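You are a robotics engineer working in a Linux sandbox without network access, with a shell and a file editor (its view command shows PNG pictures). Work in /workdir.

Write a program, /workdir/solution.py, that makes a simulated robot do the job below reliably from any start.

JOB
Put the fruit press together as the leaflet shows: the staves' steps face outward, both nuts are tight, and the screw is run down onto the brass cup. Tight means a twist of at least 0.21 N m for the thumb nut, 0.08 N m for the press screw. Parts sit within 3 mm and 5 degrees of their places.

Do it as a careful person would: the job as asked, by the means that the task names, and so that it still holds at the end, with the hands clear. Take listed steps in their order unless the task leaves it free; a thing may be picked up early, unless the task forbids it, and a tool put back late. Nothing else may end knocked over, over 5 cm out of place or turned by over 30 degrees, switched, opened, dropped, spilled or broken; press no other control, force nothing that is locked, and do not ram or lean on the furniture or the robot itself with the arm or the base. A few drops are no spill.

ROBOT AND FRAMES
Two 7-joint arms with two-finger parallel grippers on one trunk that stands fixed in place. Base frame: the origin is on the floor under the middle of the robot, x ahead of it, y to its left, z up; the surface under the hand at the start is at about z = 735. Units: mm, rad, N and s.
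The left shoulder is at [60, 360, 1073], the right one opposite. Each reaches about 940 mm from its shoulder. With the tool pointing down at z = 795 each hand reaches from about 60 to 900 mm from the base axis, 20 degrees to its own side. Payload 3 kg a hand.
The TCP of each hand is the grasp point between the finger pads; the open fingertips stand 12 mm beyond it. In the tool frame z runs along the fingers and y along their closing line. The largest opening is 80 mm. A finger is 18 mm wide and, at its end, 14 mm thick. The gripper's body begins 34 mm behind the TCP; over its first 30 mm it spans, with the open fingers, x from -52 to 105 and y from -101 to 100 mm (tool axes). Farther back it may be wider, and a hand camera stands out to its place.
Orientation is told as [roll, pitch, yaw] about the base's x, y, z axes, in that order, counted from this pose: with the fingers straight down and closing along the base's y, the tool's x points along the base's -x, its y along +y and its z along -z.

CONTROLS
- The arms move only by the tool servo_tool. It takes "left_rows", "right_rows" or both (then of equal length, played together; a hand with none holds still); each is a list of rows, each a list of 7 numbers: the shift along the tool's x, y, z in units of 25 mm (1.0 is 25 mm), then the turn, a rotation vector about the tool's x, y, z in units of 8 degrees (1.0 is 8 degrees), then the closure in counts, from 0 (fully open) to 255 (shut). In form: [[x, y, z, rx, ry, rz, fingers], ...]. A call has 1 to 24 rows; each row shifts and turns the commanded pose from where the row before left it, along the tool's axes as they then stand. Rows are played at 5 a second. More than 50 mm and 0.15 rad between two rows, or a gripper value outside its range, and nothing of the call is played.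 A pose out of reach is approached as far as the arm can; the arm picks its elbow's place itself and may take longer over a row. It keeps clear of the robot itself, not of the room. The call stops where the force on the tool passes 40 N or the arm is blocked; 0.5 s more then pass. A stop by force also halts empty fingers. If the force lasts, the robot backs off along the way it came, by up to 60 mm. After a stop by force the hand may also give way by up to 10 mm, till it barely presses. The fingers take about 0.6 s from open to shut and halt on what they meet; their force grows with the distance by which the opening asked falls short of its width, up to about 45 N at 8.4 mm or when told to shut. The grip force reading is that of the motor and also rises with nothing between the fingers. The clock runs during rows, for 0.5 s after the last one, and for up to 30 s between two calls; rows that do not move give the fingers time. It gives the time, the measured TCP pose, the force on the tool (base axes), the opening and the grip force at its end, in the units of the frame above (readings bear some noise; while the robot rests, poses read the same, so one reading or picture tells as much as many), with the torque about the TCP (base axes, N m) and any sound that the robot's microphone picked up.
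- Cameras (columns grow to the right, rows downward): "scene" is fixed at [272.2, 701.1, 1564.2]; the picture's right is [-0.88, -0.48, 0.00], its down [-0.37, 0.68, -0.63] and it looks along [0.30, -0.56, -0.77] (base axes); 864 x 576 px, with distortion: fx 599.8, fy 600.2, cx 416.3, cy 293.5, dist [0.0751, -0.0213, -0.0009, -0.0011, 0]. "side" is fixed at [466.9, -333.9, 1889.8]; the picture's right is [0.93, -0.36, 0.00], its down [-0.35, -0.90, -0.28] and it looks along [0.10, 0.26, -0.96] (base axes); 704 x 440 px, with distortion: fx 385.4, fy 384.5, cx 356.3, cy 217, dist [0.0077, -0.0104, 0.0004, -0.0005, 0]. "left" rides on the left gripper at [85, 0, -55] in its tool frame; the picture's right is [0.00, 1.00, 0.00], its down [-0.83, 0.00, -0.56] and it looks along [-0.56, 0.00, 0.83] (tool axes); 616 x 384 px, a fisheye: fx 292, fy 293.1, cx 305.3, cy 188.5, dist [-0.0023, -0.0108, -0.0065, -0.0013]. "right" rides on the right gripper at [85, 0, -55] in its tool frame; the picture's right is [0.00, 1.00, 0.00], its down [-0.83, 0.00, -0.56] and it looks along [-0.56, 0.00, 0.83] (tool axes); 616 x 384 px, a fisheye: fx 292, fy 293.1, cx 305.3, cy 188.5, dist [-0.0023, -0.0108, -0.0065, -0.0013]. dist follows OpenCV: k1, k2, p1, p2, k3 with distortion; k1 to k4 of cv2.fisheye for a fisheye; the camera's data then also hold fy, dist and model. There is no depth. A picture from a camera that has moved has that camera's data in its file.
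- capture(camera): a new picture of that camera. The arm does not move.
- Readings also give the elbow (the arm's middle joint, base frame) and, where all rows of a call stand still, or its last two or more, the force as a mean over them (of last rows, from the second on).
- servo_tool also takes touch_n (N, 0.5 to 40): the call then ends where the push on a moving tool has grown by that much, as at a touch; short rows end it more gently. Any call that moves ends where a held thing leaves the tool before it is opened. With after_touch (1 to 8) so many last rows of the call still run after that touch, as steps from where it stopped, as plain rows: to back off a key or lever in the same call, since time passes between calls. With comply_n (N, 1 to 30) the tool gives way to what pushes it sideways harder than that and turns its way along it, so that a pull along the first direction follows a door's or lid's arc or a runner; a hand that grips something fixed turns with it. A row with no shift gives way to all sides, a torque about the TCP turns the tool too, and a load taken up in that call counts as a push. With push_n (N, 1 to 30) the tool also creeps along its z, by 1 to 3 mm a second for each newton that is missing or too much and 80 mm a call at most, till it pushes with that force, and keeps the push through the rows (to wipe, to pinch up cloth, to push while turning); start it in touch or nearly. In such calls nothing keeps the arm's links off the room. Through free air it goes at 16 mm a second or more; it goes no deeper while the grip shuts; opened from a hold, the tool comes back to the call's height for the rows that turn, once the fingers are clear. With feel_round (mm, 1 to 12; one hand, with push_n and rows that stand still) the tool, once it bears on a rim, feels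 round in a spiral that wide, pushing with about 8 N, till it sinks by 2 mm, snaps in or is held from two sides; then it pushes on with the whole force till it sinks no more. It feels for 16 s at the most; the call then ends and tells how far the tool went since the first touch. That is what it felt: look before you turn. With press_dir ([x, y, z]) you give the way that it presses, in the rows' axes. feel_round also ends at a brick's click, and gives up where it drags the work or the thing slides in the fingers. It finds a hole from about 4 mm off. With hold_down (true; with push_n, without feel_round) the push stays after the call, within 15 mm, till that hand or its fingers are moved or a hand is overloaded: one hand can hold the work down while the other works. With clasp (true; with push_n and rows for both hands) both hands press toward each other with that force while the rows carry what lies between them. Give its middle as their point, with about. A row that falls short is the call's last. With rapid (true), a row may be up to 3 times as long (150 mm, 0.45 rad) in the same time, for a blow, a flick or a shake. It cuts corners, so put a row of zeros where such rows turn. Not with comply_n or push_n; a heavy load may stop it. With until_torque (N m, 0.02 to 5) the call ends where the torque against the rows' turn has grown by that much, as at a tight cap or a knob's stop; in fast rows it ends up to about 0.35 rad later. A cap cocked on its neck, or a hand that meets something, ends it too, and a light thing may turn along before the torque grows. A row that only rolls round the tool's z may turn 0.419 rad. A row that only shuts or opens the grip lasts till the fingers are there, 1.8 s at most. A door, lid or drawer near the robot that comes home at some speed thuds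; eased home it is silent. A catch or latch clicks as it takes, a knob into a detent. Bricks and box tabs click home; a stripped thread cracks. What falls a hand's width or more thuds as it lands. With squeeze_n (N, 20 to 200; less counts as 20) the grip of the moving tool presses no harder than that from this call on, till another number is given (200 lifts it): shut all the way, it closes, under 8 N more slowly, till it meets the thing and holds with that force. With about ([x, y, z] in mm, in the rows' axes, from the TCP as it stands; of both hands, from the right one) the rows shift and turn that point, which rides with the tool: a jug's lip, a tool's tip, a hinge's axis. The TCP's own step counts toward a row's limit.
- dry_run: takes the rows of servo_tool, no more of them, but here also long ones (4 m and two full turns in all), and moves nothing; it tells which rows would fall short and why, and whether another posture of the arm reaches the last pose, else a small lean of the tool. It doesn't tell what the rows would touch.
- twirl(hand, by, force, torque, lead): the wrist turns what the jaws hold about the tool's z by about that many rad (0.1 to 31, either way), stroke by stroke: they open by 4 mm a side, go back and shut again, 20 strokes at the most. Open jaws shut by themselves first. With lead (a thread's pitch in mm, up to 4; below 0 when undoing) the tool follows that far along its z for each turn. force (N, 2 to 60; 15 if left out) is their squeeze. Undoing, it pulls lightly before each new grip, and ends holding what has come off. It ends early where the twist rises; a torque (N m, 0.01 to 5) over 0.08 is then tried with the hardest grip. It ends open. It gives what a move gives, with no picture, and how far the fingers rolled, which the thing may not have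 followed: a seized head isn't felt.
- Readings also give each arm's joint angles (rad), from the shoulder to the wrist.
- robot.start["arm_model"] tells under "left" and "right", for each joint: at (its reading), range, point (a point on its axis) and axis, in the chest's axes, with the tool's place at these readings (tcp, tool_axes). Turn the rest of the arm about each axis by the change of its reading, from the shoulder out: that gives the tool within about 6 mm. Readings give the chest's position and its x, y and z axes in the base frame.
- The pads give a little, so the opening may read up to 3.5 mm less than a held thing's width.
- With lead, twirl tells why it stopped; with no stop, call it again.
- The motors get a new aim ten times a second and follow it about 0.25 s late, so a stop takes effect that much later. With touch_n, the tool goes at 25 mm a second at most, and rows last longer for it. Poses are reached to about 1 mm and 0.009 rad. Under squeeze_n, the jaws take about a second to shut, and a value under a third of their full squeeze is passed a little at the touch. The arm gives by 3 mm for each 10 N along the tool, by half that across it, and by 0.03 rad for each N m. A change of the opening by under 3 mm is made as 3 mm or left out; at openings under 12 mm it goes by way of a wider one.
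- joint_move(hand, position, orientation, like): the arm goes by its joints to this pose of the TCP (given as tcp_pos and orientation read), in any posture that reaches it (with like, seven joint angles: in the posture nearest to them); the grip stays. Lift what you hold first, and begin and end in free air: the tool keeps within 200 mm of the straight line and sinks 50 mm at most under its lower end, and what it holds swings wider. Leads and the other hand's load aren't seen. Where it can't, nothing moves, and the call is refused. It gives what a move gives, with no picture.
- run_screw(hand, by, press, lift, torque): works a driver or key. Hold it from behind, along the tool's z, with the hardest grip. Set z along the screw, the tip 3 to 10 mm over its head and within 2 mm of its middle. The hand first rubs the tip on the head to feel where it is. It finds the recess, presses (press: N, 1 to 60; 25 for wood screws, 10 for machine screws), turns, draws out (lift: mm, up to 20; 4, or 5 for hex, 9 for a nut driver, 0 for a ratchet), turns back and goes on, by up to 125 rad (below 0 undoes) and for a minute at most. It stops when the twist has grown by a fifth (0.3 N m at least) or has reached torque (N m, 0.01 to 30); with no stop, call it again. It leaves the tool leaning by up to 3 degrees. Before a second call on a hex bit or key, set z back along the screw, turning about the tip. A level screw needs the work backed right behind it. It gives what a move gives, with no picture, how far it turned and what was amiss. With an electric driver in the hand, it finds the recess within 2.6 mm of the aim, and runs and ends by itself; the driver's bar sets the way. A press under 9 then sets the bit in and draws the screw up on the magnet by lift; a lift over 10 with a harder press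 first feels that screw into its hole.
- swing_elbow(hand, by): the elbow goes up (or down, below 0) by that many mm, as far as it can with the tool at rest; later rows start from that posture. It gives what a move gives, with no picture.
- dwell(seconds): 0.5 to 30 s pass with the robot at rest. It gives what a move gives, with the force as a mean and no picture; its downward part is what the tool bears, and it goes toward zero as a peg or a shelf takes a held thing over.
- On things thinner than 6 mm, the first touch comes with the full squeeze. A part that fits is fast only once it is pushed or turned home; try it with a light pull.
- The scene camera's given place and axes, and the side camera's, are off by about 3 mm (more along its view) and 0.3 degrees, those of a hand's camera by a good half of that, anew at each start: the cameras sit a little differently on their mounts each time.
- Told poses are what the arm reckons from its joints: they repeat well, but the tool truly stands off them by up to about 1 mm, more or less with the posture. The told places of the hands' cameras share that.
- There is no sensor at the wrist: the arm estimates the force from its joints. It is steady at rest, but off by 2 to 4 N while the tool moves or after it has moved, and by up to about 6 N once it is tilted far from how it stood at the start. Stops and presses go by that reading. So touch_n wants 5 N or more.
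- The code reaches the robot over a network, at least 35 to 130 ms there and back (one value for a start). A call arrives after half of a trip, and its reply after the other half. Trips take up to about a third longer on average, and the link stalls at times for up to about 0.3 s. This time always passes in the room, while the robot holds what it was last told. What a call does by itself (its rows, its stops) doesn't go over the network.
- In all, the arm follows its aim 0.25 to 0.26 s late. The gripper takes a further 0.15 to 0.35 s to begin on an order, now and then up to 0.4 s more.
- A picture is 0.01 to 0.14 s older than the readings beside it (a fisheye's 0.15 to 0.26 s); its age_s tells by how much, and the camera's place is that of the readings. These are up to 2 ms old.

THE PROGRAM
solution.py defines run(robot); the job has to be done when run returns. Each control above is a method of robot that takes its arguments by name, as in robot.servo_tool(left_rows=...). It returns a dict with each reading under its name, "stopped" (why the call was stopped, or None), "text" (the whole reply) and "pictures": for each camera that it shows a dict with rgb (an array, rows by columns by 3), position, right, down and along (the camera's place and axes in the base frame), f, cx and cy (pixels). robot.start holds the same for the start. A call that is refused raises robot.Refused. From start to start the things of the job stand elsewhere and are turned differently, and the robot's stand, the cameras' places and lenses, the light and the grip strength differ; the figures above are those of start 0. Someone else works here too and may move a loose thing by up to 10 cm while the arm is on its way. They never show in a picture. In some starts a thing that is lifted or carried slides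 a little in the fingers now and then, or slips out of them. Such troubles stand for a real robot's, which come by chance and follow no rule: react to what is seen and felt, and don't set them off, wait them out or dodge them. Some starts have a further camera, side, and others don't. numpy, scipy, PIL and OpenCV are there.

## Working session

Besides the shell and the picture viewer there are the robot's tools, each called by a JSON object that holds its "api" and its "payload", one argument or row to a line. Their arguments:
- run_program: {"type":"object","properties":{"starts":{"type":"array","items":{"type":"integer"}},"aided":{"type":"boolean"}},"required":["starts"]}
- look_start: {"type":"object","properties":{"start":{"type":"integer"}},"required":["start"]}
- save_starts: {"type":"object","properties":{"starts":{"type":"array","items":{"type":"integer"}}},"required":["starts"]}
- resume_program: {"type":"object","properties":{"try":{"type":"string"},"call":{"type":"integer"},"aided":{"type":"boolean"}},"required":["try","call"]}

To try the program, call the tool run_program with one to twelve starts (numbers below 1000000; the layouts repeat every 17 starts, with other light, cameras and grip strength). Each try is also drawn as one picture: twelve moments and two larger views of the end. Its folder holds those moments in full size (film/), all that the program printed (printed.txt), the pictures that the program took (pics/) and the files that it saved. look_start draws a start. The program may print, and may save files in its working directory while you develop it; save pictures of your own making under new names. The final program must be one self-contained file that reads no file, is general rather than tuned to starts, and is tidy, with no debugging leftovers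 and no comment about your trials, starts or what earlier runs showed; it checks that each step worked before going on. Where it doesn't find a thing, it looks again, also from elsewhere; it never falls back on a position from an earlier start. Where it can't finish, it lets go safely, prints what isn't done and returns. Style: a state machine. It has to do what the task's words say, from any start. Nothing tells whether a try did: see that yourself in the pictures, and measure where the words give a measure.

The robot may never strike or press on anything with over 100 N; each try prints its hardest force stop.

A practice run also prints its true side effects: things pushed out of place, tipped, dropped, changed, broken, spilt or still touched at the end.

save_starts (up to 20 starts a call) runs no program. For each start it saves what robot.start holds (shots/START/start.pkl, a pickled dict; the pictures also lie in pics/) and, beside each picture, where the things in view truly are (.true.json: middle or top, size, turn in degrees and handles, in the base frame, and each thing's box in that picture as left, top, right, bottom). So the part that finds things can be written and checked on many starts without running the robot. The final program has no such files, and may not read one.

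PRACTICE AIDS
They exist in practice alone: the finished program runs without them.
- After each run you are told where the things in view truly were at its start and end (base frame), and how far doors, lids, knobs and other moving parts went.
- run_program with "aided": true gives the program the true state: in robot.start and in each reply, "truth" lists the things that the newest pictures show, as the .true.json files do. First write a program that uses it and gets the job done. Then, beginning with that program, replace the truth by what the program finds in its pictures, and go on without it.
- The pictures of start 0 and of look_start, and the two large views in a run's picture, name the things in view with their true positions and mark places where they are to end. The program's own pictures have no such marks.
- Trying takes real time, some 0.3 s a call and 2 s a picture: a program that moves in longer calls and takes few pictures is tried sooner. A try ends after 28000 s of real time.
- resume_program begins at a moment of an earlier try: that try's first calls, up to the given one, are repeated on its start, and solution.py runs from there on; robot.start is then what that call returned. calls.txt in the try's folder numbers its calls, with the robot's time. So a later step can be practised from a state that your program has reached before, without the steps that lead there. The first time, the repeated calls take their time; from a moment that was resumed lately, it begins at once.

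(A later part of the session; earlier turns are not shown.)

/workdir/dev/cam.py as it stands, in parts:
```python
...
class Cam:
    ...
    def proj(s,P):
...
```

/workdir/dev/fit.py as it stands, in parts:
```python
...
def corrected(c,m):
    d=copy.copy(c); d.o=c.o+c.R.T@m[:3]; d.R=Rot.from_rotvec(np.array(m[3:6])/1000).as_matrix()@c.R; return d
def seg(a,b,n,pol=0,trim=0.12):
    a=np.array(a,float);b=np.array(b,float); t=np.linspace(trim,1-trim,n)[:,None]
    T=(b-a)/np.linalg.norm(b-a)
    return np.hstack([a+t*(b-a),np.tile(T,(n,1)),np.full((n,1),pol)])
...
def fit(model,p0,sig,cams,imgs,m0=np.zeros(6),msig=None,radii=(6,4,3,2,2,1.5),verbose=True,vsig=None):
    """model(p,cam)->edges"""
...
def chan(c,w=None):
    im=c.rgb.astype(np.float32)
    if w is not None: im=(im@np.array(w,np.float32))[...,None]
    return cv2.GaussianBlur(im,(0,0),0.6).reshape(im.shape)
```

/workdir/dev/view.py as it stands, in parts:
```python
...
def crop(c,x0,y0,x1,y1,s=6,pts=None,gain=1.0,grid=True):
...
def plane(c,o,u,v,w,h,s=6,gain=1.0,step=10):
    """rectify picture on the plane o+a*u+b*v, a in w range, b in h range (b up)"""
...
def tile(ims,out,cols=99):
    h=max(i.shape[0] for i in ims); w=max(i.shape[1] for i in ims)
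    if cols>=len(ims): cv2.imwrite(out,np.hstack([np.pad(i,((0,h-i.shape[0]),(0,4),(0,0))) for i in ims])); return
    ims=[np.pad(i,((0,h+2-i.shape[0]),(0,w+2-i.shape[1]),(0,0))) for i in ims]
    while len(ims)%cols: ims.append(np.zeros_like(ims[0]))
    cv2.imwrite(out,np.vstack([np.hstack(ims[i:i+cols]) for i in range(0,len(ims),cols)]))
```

View /workdir/out/a.png

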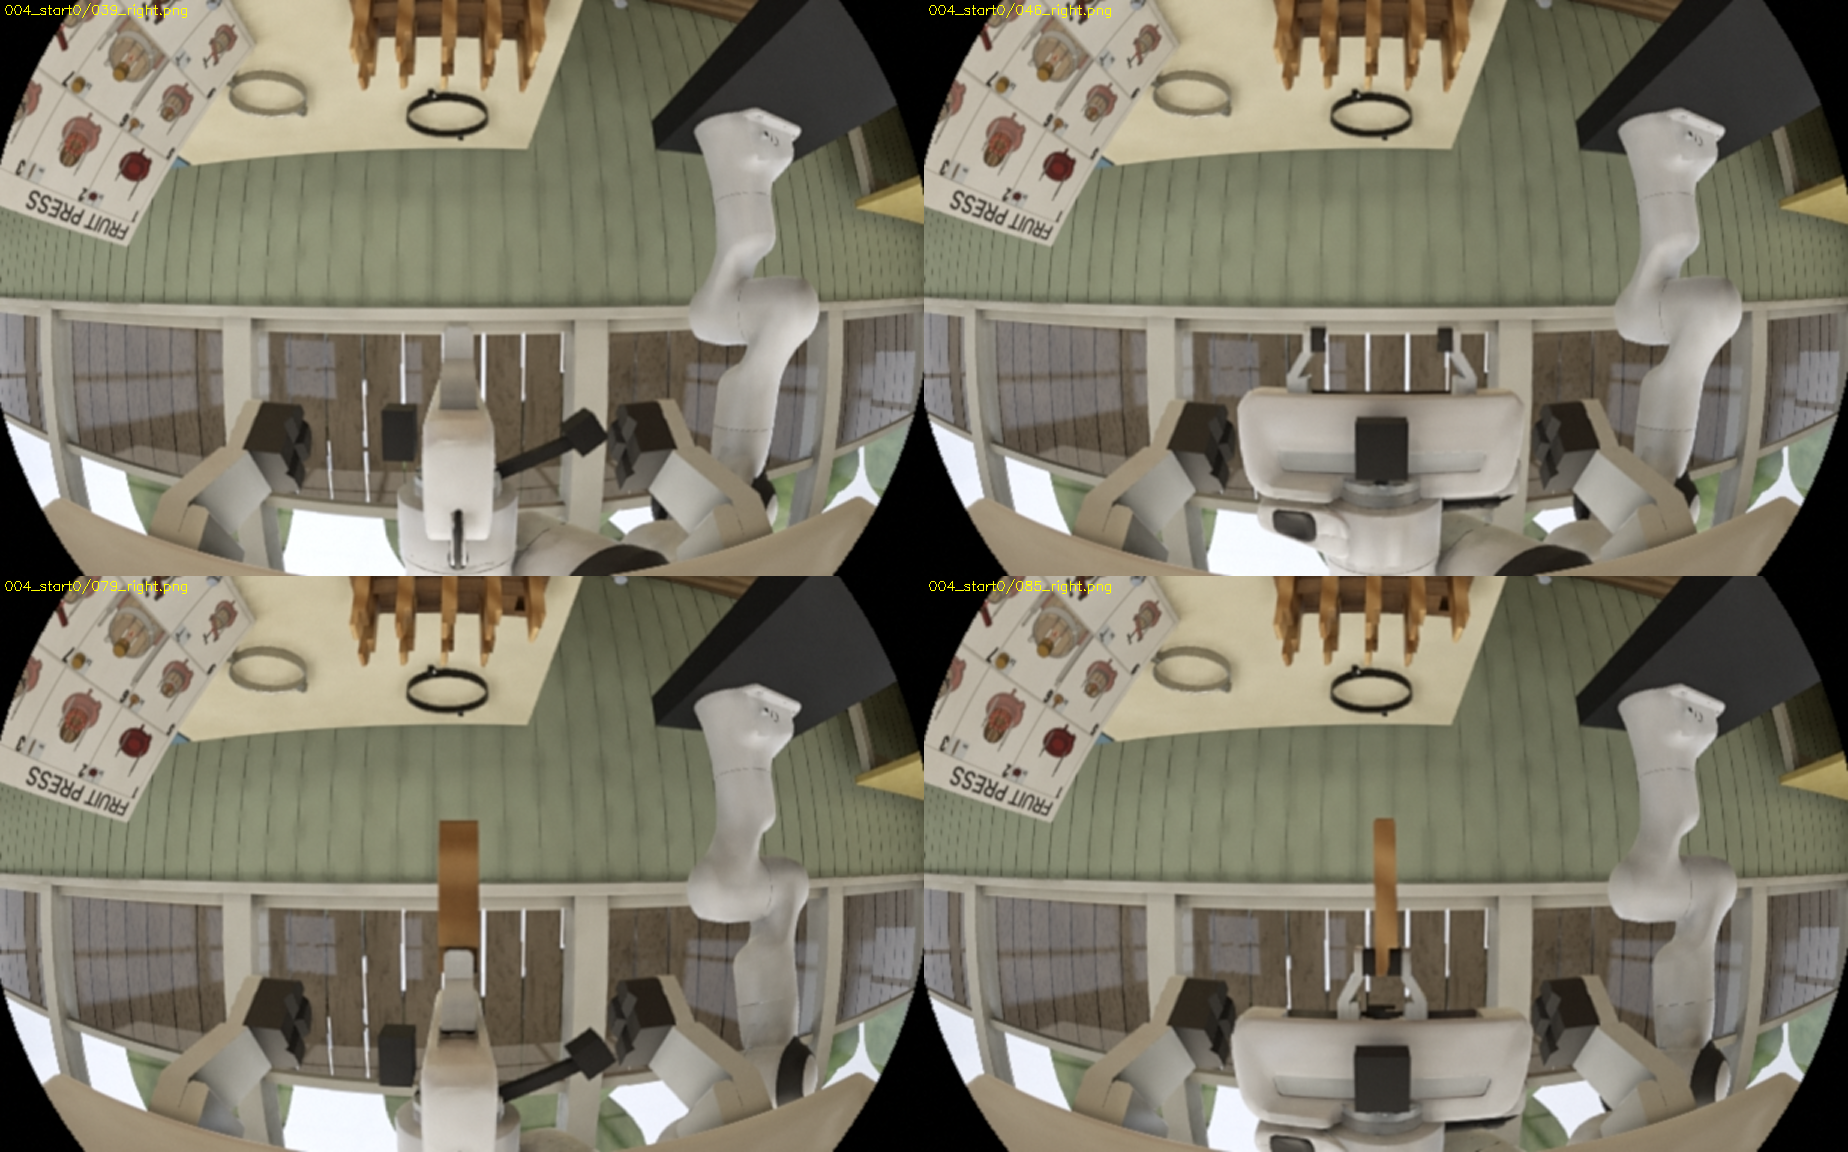

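View /workdir/out/b.png

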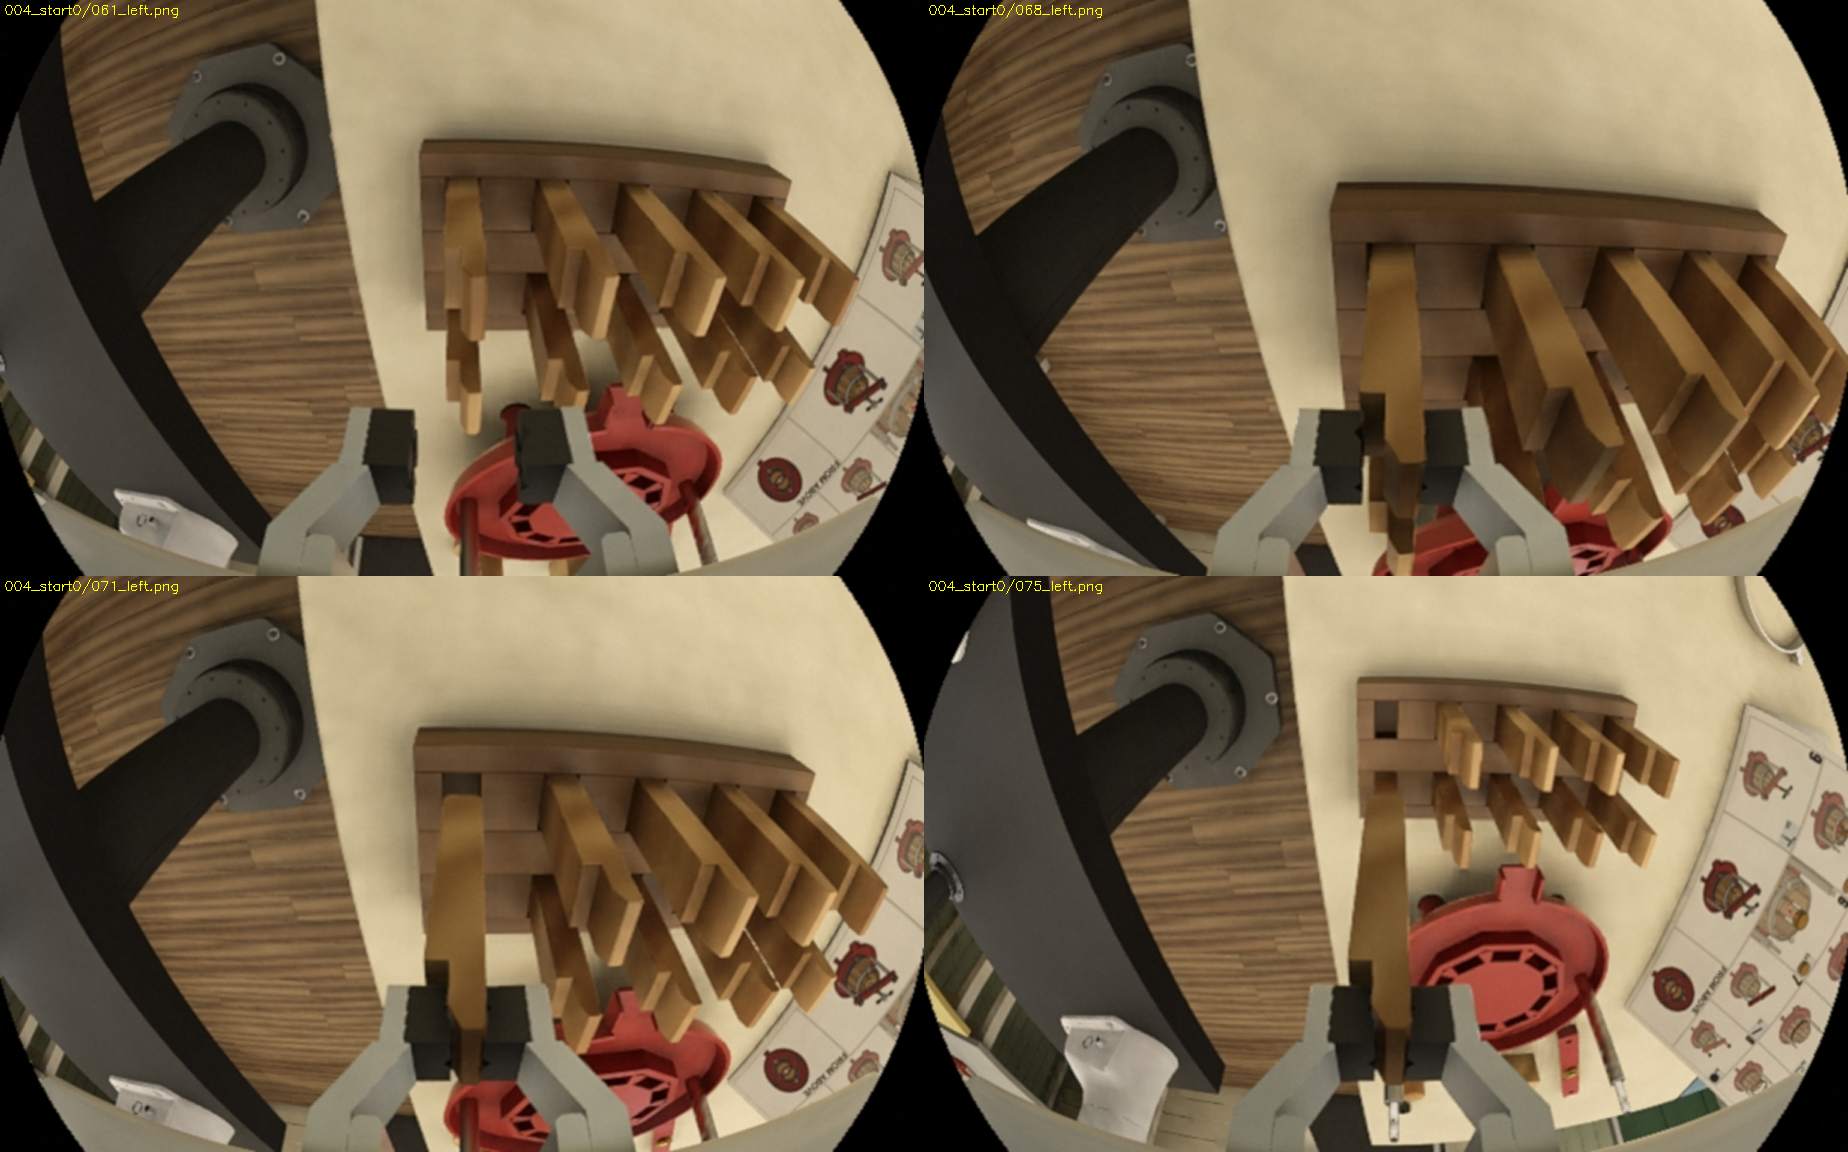

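```bash
cd /workdir/dev; cat > f2.py <<'E'
from fit import *
d='../runs/004_start0/pics/'
m=np.array([-0.99,-4.7,1.14,1.4,-3.54,0.91])
ims=[plane(corrected(C(d+f),m),[560,20,1130],[1,0,0],[0,0,1],(-110,110),(-110,130),4,1.3) for f in('079_right.png','085_right.png')]
tile(ims,'../out/a.png')
c=C(d+'071_left.png'); c2=C(d+'081_left.png')
tile([crop(c,280,120,340,200,12,gain=1.4),crop(c2,280,120,340,200,12,gain=1.4)],'../out/b.png')
E
python3 f2.py
```

```text
(no output)
```

View /workdir/out/a.png

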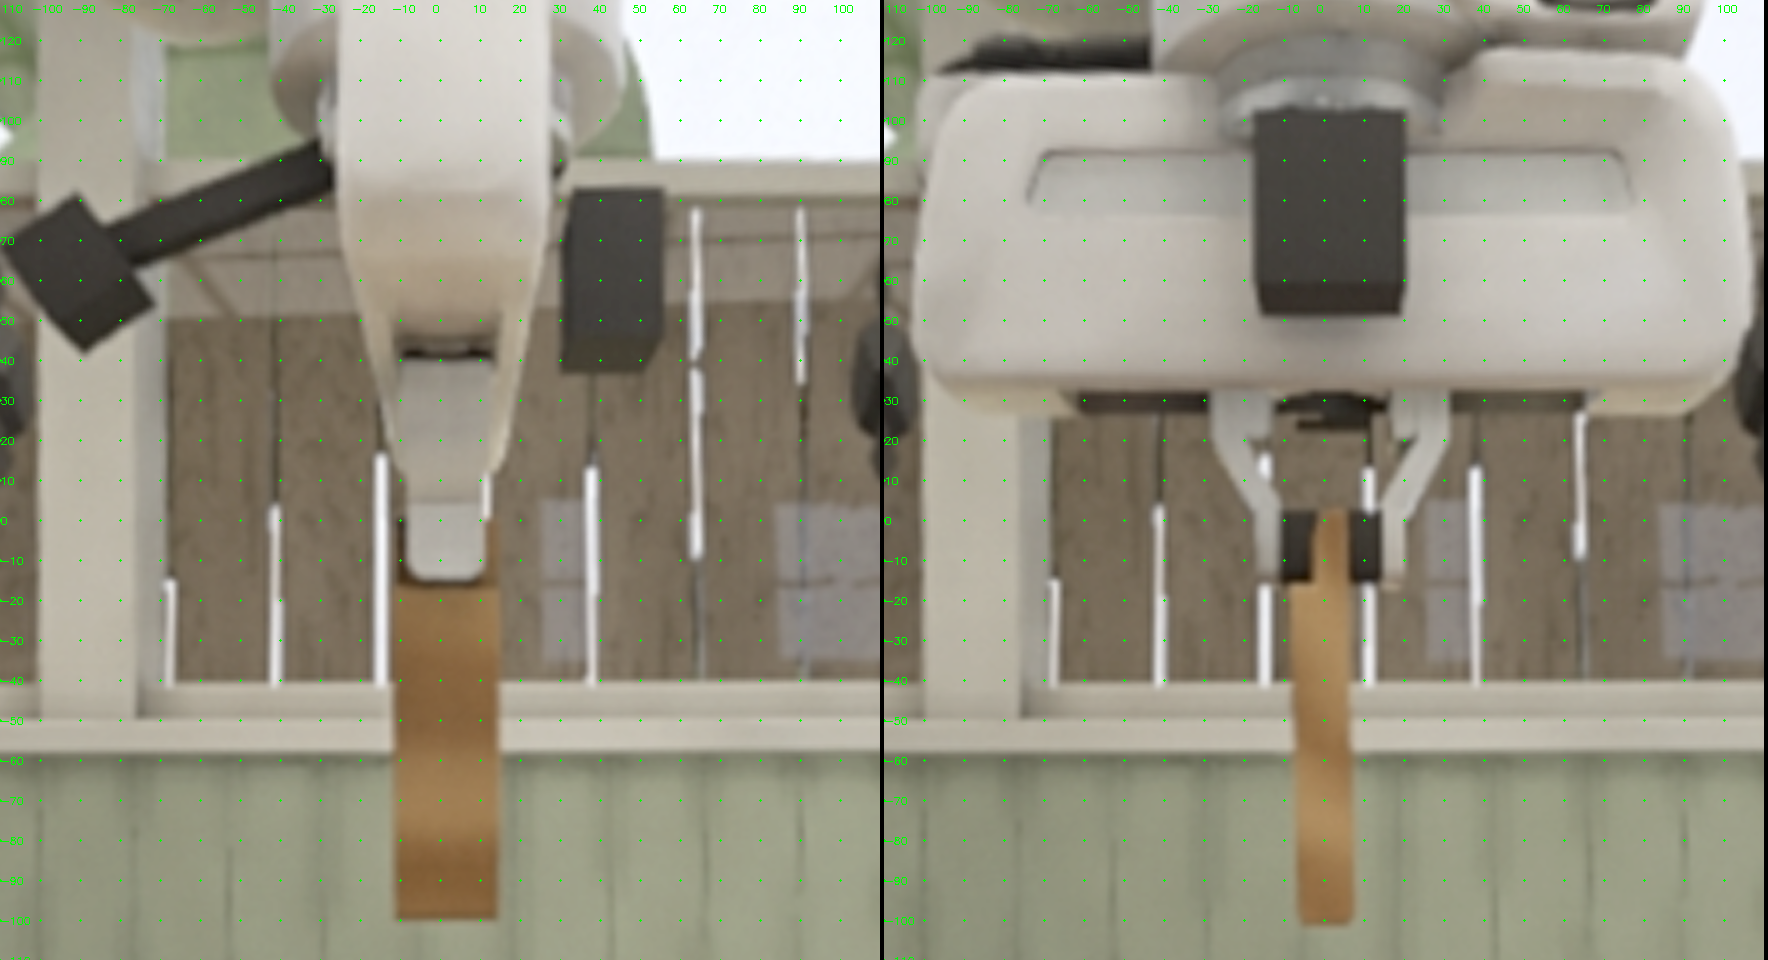

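View /workdir/out/b.png

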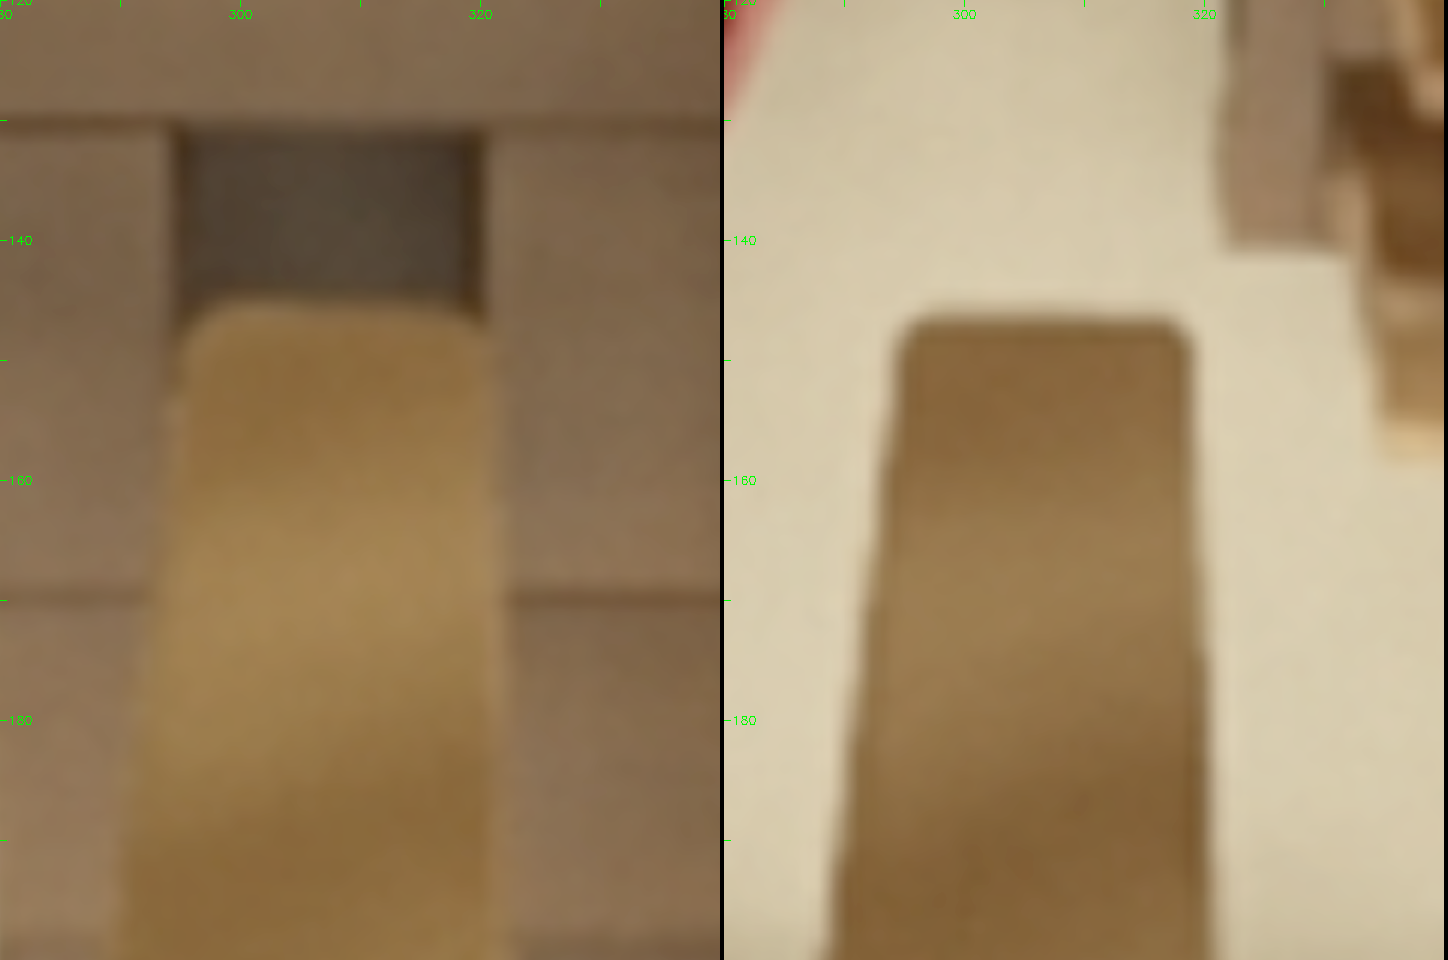

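```bash
cd /workdir/dev; cat > f3.py <<'E'
from fit import *
d='../runs/003_start0/pics/'
m=np.array([-0.99,-4.7,1.14,1.4,-3.54,0.91])
K=lambda i:corrected(C(d+f'0{i}_right.png'),m)
ims=[plane(K(65),[505,-325,0],[0,1,0],[0,0,1],(-55,55),(720,830),6,1.3),plane(K(72),[634,-390,0],[0.1,0.995,0],[0,0,1],(-60,60),(760,870),6,1.3),plane(K(91),[491,-505,0],[0,1,0],[0,0,1],(-30,30),(720,780),11,1.6)]
ims2=[plane(K(81),[754,-402,751],[-0.309,0.951,0],[-0.951,-0.309,0],(-125,125),(-30,30),8,1.3)]
tile(ims,'../out/a.png'); a=cv2.imread('../out/a.png'); tile([a,ims2[0]],'../out/a.png',1)
a=np.radians(-3.5); u=np.array([np.cos(a),np.sin(a),0])
ims=[plane(K(i),[581.8,-122.45,0],u,[0,0,1],(-130,130),(730,960),3.6,1.3) for i in (56,76)]
tile(ims,'../out/b.png')
E
python3 f3.py
```

```text
(no output)
```

View /workdir/out/a.png

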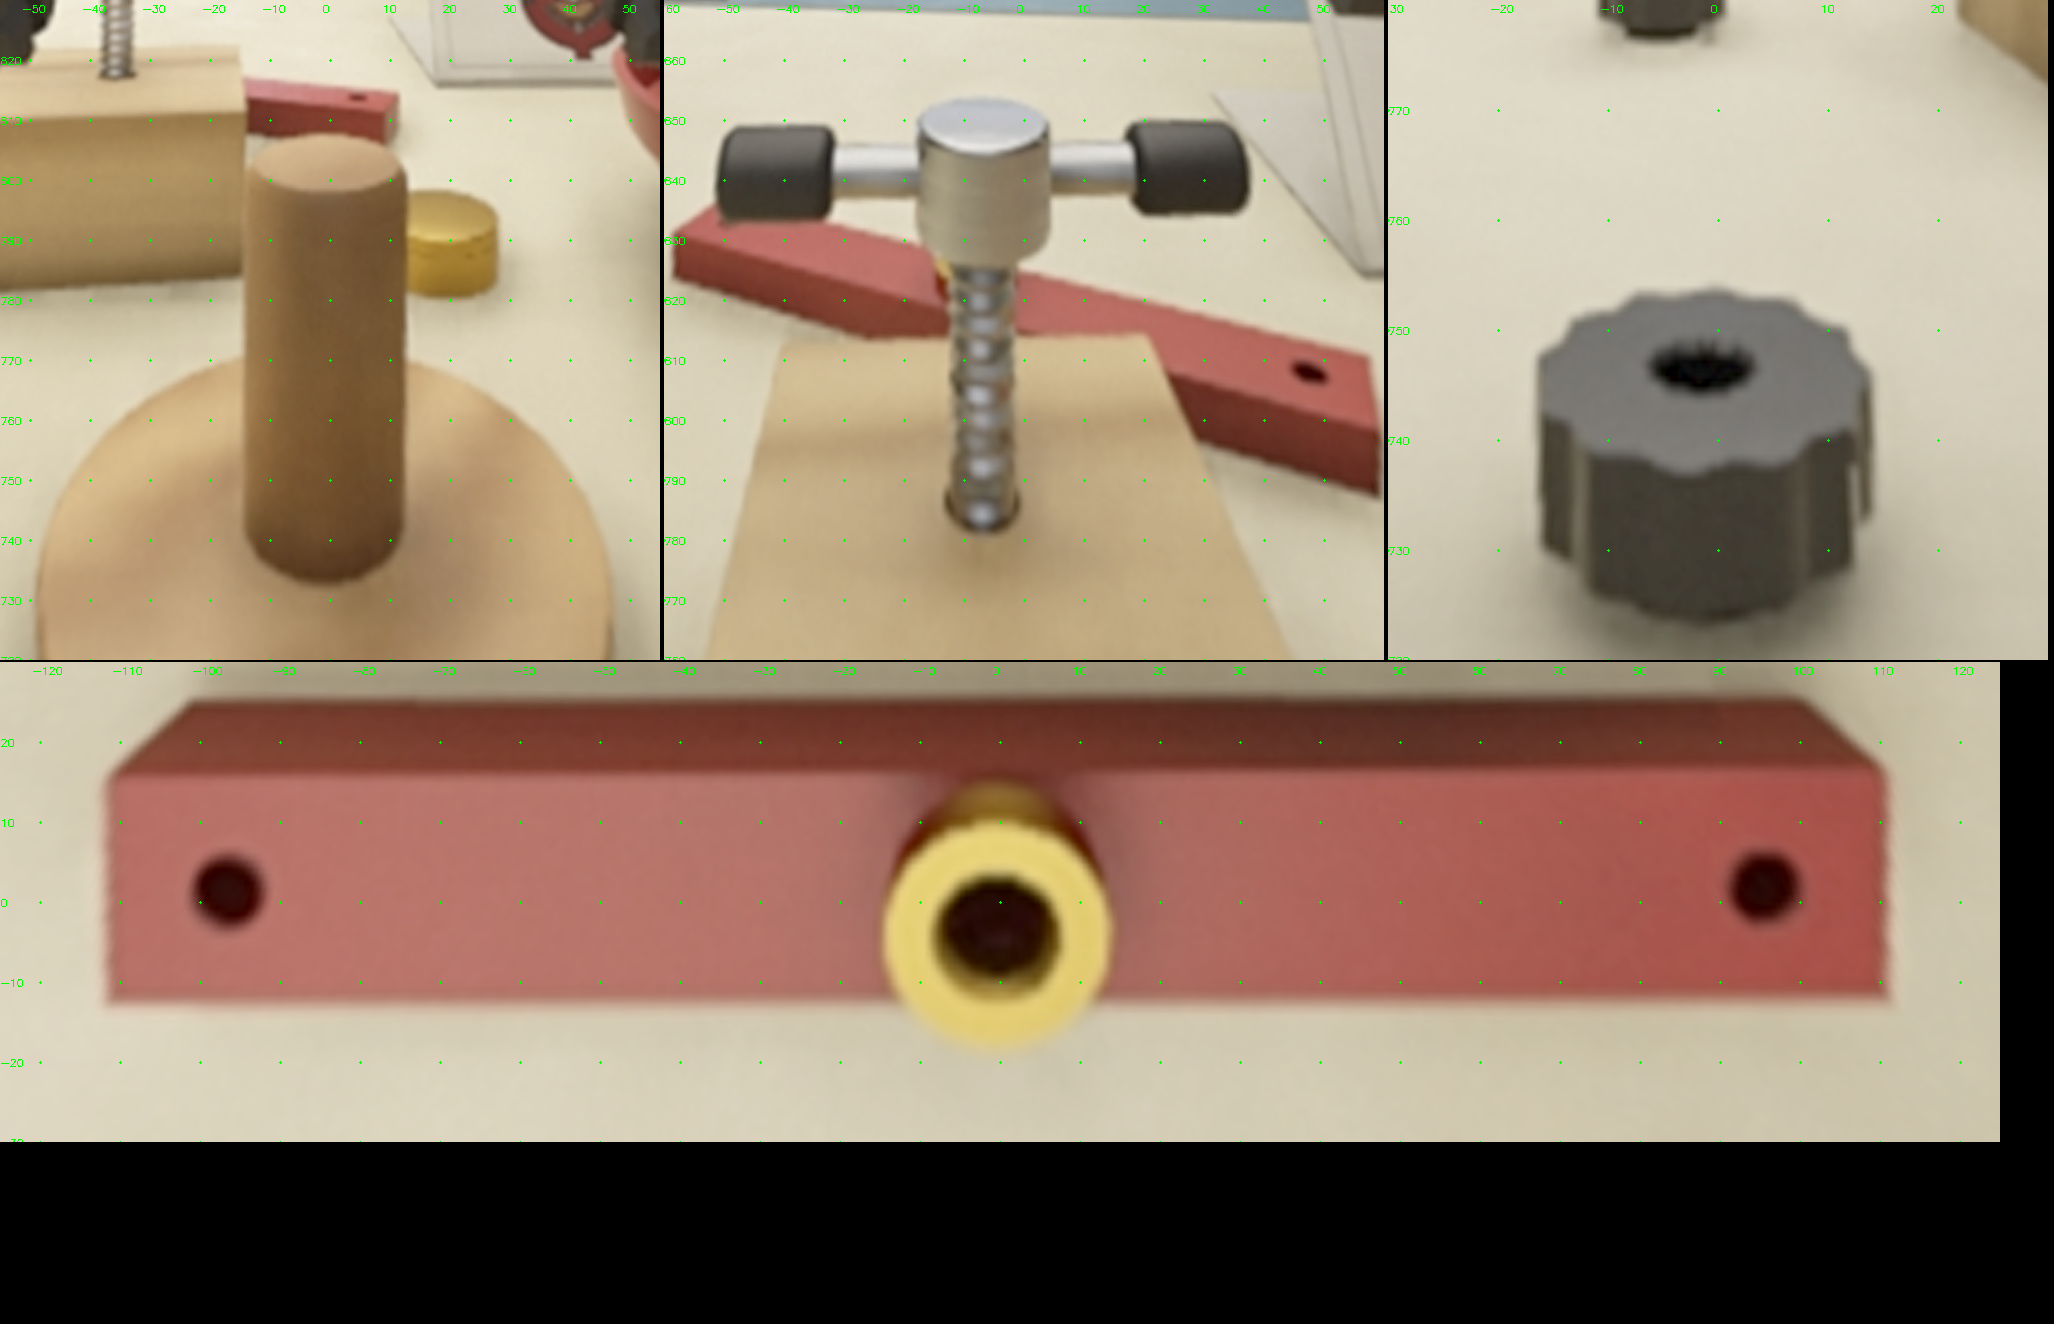

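View /workdir/out/b.png

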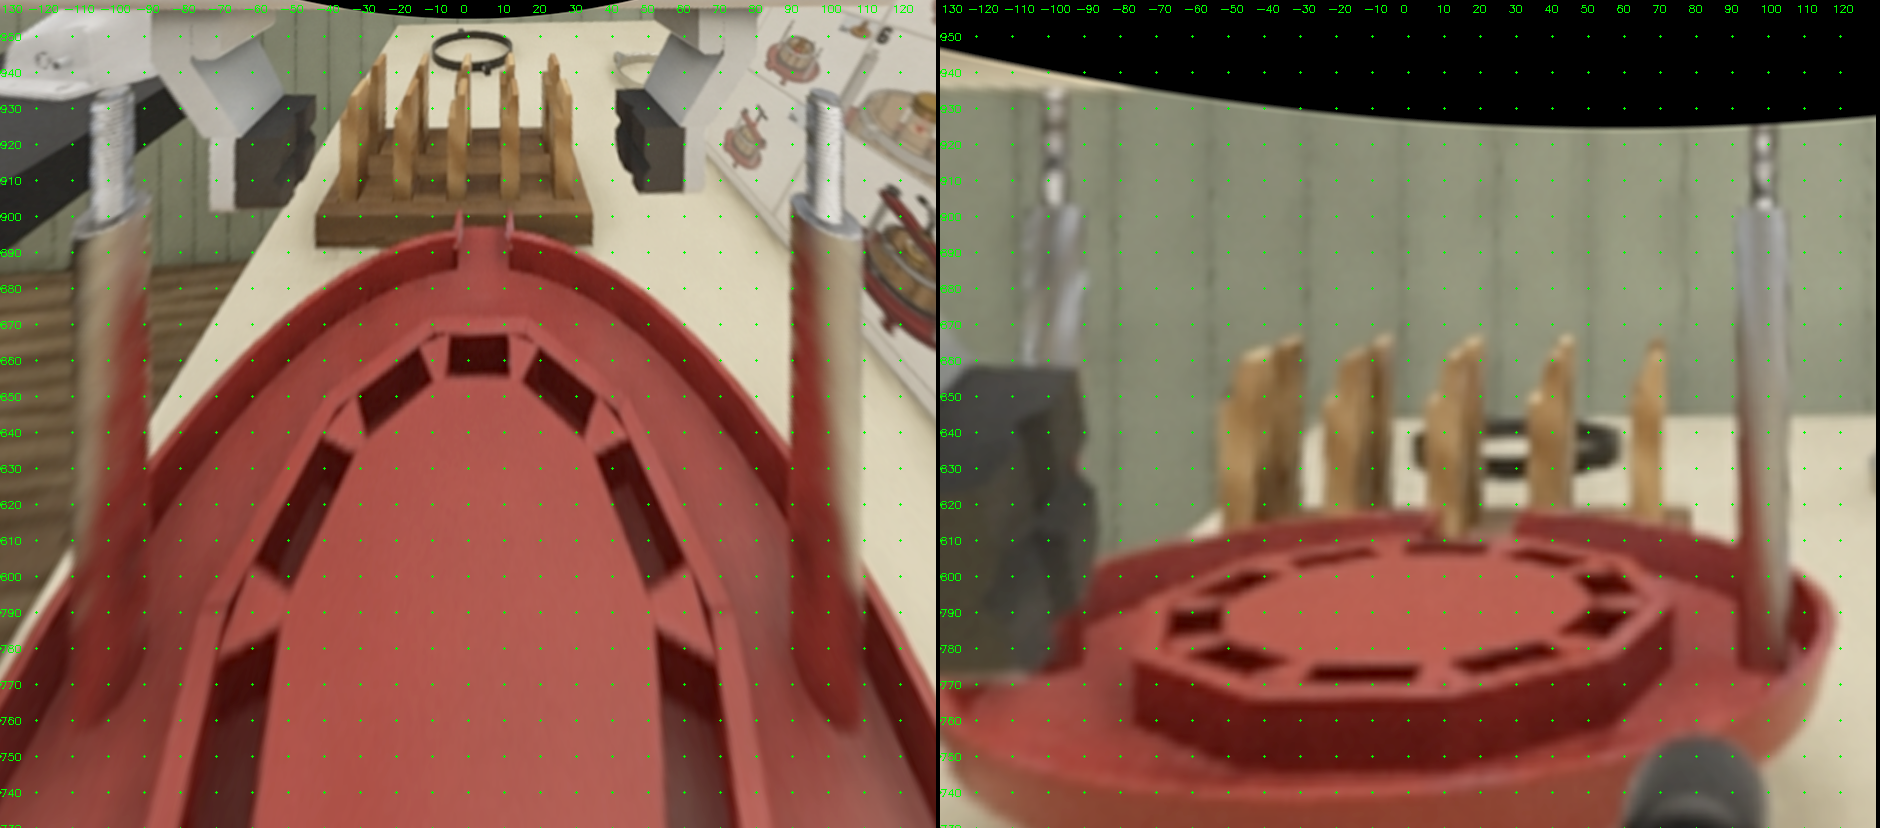

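```bash
cd /workdir/dev; cat > f4.py <<'E'
from fit import *
d='../runs/003_start0/pics/'
ims=[]
for f in('089_right.png','031_left.png'):
    c=C(d+f); ims+= [crop(c,120,250,230,350,8,gain=1.8),crop(c,390,250,500,350,8,gain=1.8)]
tile(ims,'../out/a.png',2)
E
python3 f4.py
```

```text
(no output)
```

View /workdir/out/a.png

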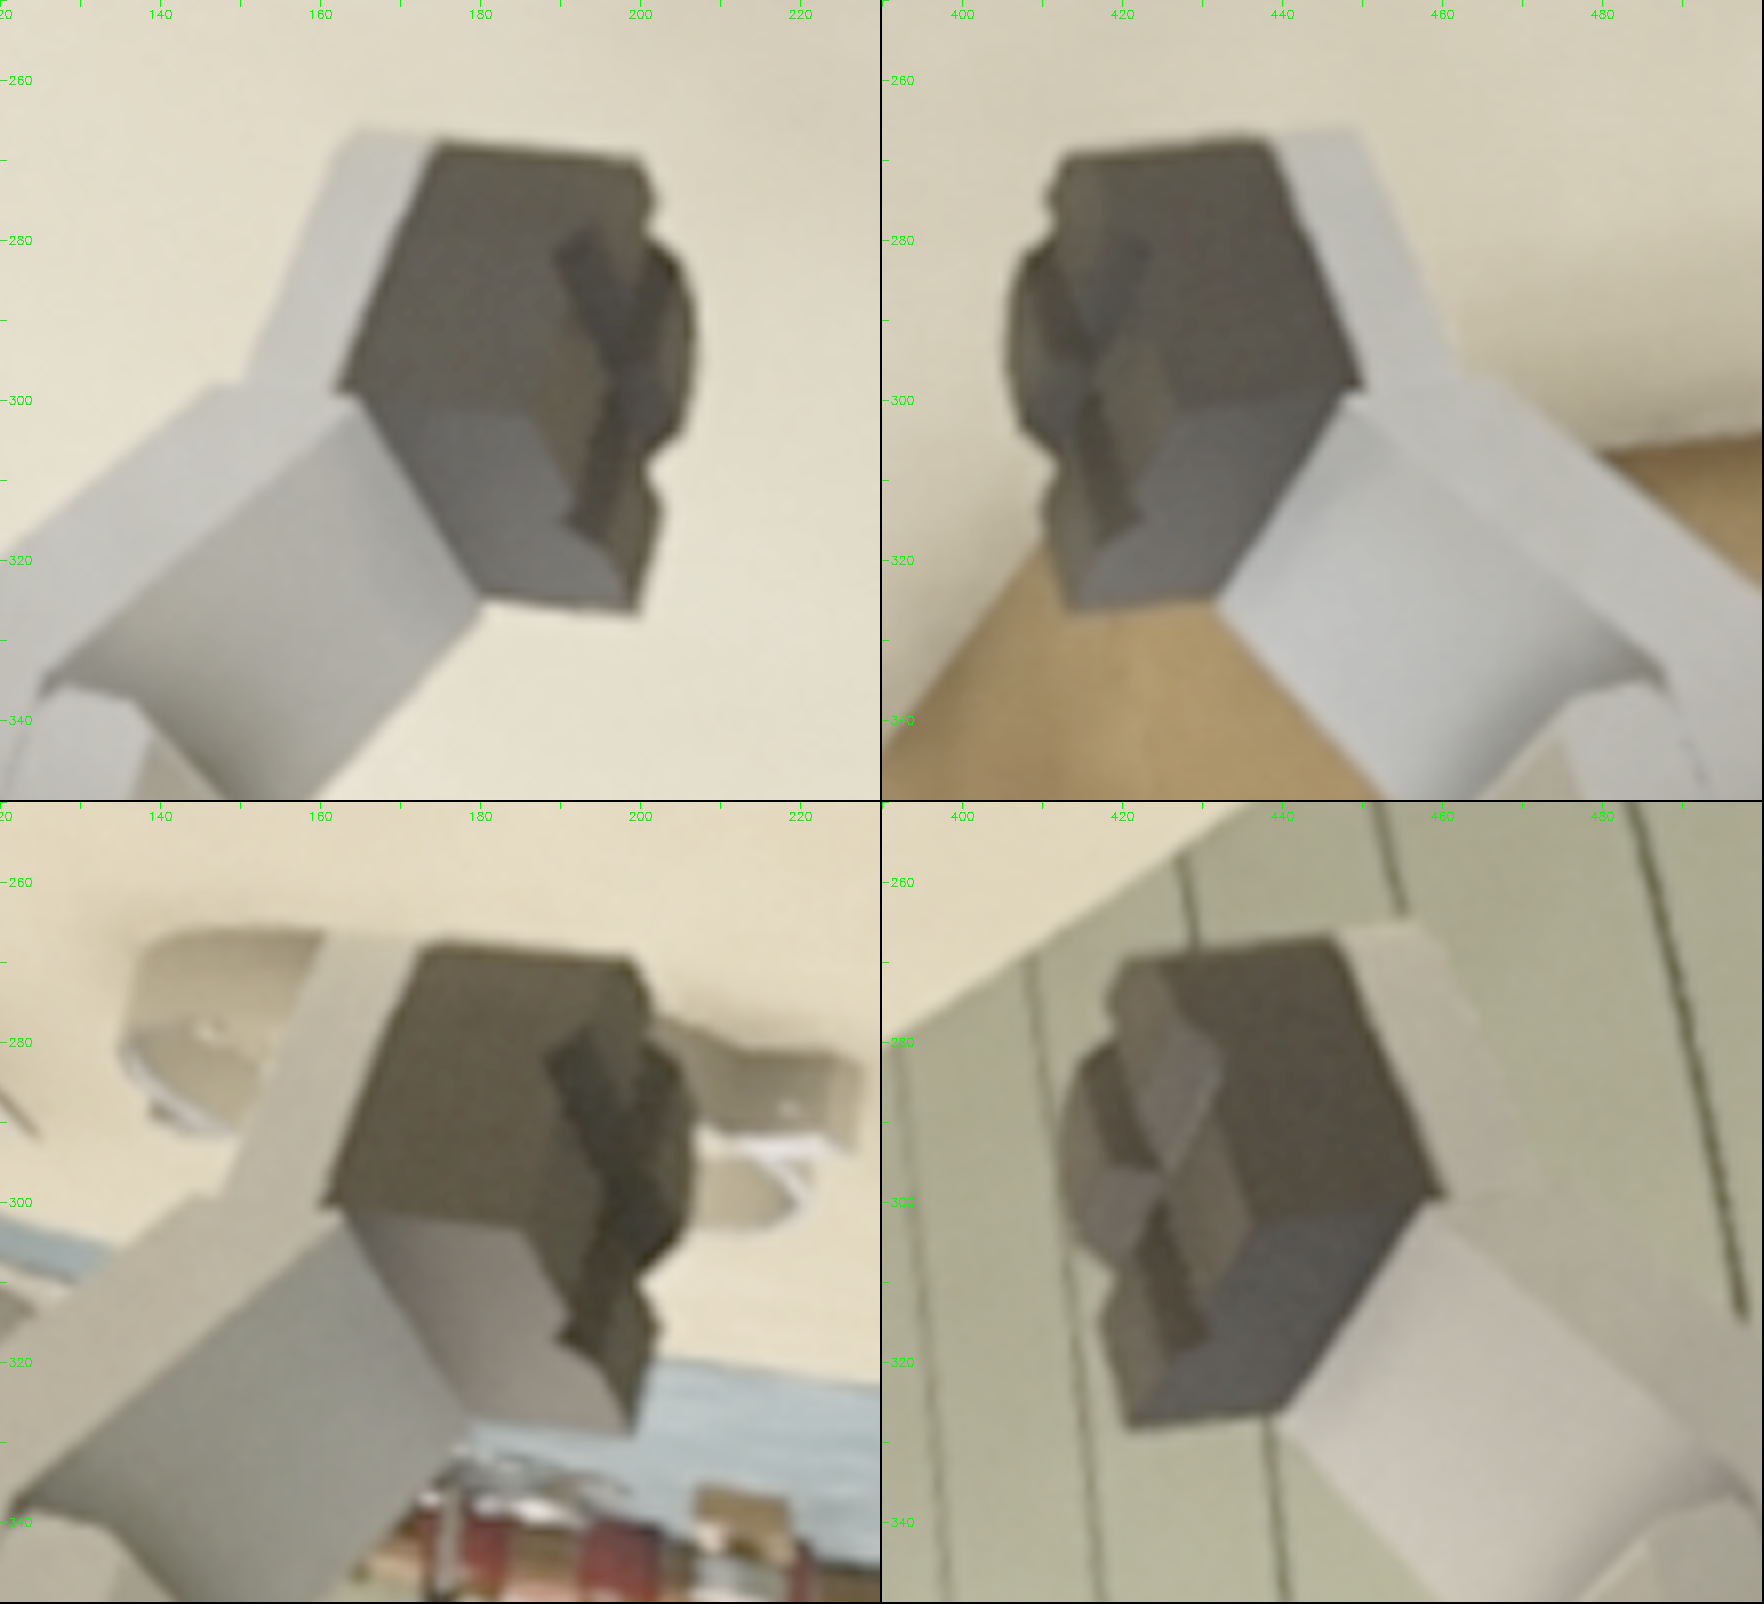

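```bash
cd /workdir/dev; cat > f5.py <<'E'
from fit import *
import pickle
R0=np.diag([-1.,1,-1])
def toolcam(c):
    d=copy.copy(c); a=np.radians(34.2); d.o=np.array([85,0,-55.]); d.R=np.array([[0,1,0],[-np.cos(a),0,-np.sin(a)],[-np.sin(a),0,np.cos(a)]]); return d
def pads(p,w):
    a,t,zt,zb,t2=p; E=[]
    for s in(1,-1):
        y0=s*(w/2+1); y1=s*(w/2+t); y2=s*(w/2+t2)
        E+=[seg((a,y0,zt),(a,y1,zt),6,s),seg((a,y1,zt),(a,y1,zb),8,s),seg((a,y2,zb),(-a,y2,zb),8,s),seg((-a,y2,zb),(-a,y0,zb),5,s,0.2)]
    return np.vstack(E)
import fit as F
F.handmask=lambda c,uv:np.ones(len(uv),bool)
if __name__=='__main__':
    out=[];ms=[]
    P=np.array([8.7,8.2,12,-5.5,7.8])
    cams=[]
    for s in range(17):
        st=pickle.load(open(f'../shots/{s}/start.pkl','rb'))
        for h in('left','right'):
            c=Cam(st['pictures'][h]); R=Rot.from_euler('xyz',st[h+'_orientation']).as_matrix()@R0
            if s<2: print(R.T@(c.o-st[h+'_tcp_pos']), c.R@R)
            cams.append((toolcam(c),st[h+'_gripper_width'],chan(c,[.33,.33,.33])))
    for it in range(3):
        ps=[];ms=[]
        for c,w,img in cams:
            p,m=fit(lambda p,c:pads(p,w),P,[1e-3]*5,[c],[img],msig=[2,2,2,.5,.5,.5],radii=(12,10,6,4,2),verbose=False)
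            p,m=fit(lambda p,c:pads(p,w),P,[1,1,1e-3,1,1],[c],[img],m0=m,msig=[2,2,2,.5,.5,.5],radii=(2,1.5),verbose=False)
            ps.append(p);ms.append(m)
        P=np.median(ps,0); print(P,np.std(ps,0)); print(np.mean(ms,0),np.std(ms,0))
    np.set_printoptions(precision=2,suppress=True)
    print(np.array(ms)[:,:3].reshape(-1,6), [c.f for c,_,_ in cams[::2]],[w for _,w,_ in cams])
    tile([crop(corrected(c,m),140,250,480,350,3,corrected(c,m).proj(pads(P,w)[:,:3]),grid=False) for (c,w,_),m in list(zip(cams,ms))[:12]],'../out/a.png',2)
E
python3 f5.py
```

```text
[ 8.39000322e+01  6.78000881e-02 -5.55000000e+01] [[-1.43865880e-03  9.99998846e-01  4.88120384e-04]
 [-8.27000513e-01 -9.15351139e-04 -5.62200422e-01]
 [-5.62199326e-01 -1.21249039e-03  8.27000875e-01]]
[ 84.59123067  -0.39106049 -54.47018235] [[-4.96681528e-04  9.99999452e-01  9.21665684e-04]
 [-8.27796929e-01  1.05928719e-04 -5.61027837e-01]
 [-5.61027627e-01 -1.04160419e-03  8.27796422e-01]]
[ 85.5  -1.  -55.2] [[-1.47933618e-03  9.99998103e-01 -1.26681366e-03]
 [-8.26952961e-01 -1.93563361e-03 -5.62267778e-01]
 [-5.62269164e-01  2.15812242e-04  8.26954256e-01]]
[ 85.2994294   -0.37059949 -54.7       ] [[-2.94488890e-04  9.99999021e-01 -1.36779364e-03]
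 [-8.26923448e-01 -1.01264973e-03 -5.62313601e-01]
 [-5.62314436e-01  9.65465528e-04  8.26922937e-01]]
[ 8.84430143  8.29852646 12.         -5.51621555  7.62221702] [1.76598371e-01 1.63365774e-01 2.08620085e-07 1.62124388e-01
 4.65283191e-02]
[ 0.24903351  1.10452766  1.31936954 -0.0203609  -0.00596158 -0.00453163] [1.08334204 1.07110031 1.95079917 0.01065142 0.0861488  0.16537848]
[ 8.83541011  8.30615102 12.         -5.52049486  7.61817682] [1.43629375e-01 1.40143119e-01 1.74662661e-07 1.34203249e-01
 4.92046062e-02]
[ 2.49539352e-01  1.10108403e+00  1.30958326e+00 -3.85660001e-03
 -3.45705462e-03  2.95669651e-04] [1.08292195 1.0585738  1.92153465 0.01096252 0.11635545 0.22049587]
[ 8.8286594   8.31180573 12.         -5.52464368  7.61771849] [1.54695778e-01 1.46432130e-01 1.88203183e-07 1.44764151e-01
 4.72102540e-02]
[ 2.49602028e-01  1.11410436e+00  1.29910226e+00 -3.65821022e-03
 -3.06315178e-03  8.00596305e-04] [1.08301633 1.06876109 1.93581908 0.01099961 0.11682411 0.22177167]
[[-1.81 -0.36  3.25 -0.42 -1.91 -0.7 ]
 [ 1.96  3.3   1.59 -0.61  1.03  1.05]
 [-1.28  1.19  1.6  -0.55  1.22 -2.92]
 [ 0.27  0.52  0.76 -0.3   1.48 -1.54]
 [ 0.57  1.    4.11  1.62  0.86  1.42]
 [ 0.21  1.41  1.35  1.7   2.2  -2.41]
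 [ 0.32  1.49  0.48 -1.53  0.81  4.08]
 [-0.07  3.13  3.75 -0.65  0.41 -1.75]
 [ 0.67  1.63  1.56 -1.04  2.26  1.96]
 [ 0.37  0.89 -1.05 -0.63  0.59  4.42]
 [ 1.83  0.79  0.71  2.3   1.77  1.62]
 [ 0.36  0.24  3.39  0.31  2.2   1.76]
 [ 0.47  0.86  2.25  2.17  0.79  2.49]
 [ 0.38  2.3   0.74  2.37  1.74  0.3 ]
 [-1.1   0.6   3.69  0.35 -0.36  1.9 ]
 [ 0.61  1.49 -2.11 -0.37  1.34  0.62]
 [ 0.12 -1.29  2.97 -0.11  2.27  2.85]] [array([292. , 293.1]), array([292. , 293.1]), array([292. , 293.1]), array([292. , 293.1]), array([292. , 293.1]), array([292. , 293.1]), array([292. , 293.1]), array([292. , 293.1]), array([292. , 293.1]), array([292. , 293.1]), array([292. , 293.1]), array([292. , 293.1]), array([292. , 293.1]), array([292. , 293.1]), array([292. , 293.1]), array([292. , 293.1]), array([292. , 293.1])] [80.1, 80.1, 80.1, 80.1, 80.1, 80.1, 80.0, 80.0, 80.1, 80.1, 80.1, 80.1, 79.9, 79.9, 80.0, 80.0, 80.0, 80.0, 80.0, 80.0, 79.9, 79.9, 79.9, 79.9, 80.0, 80.0, 79.9, 79.9, 80.1, 80.1, 80.0, 80.0, 80.1, 80.1]
```

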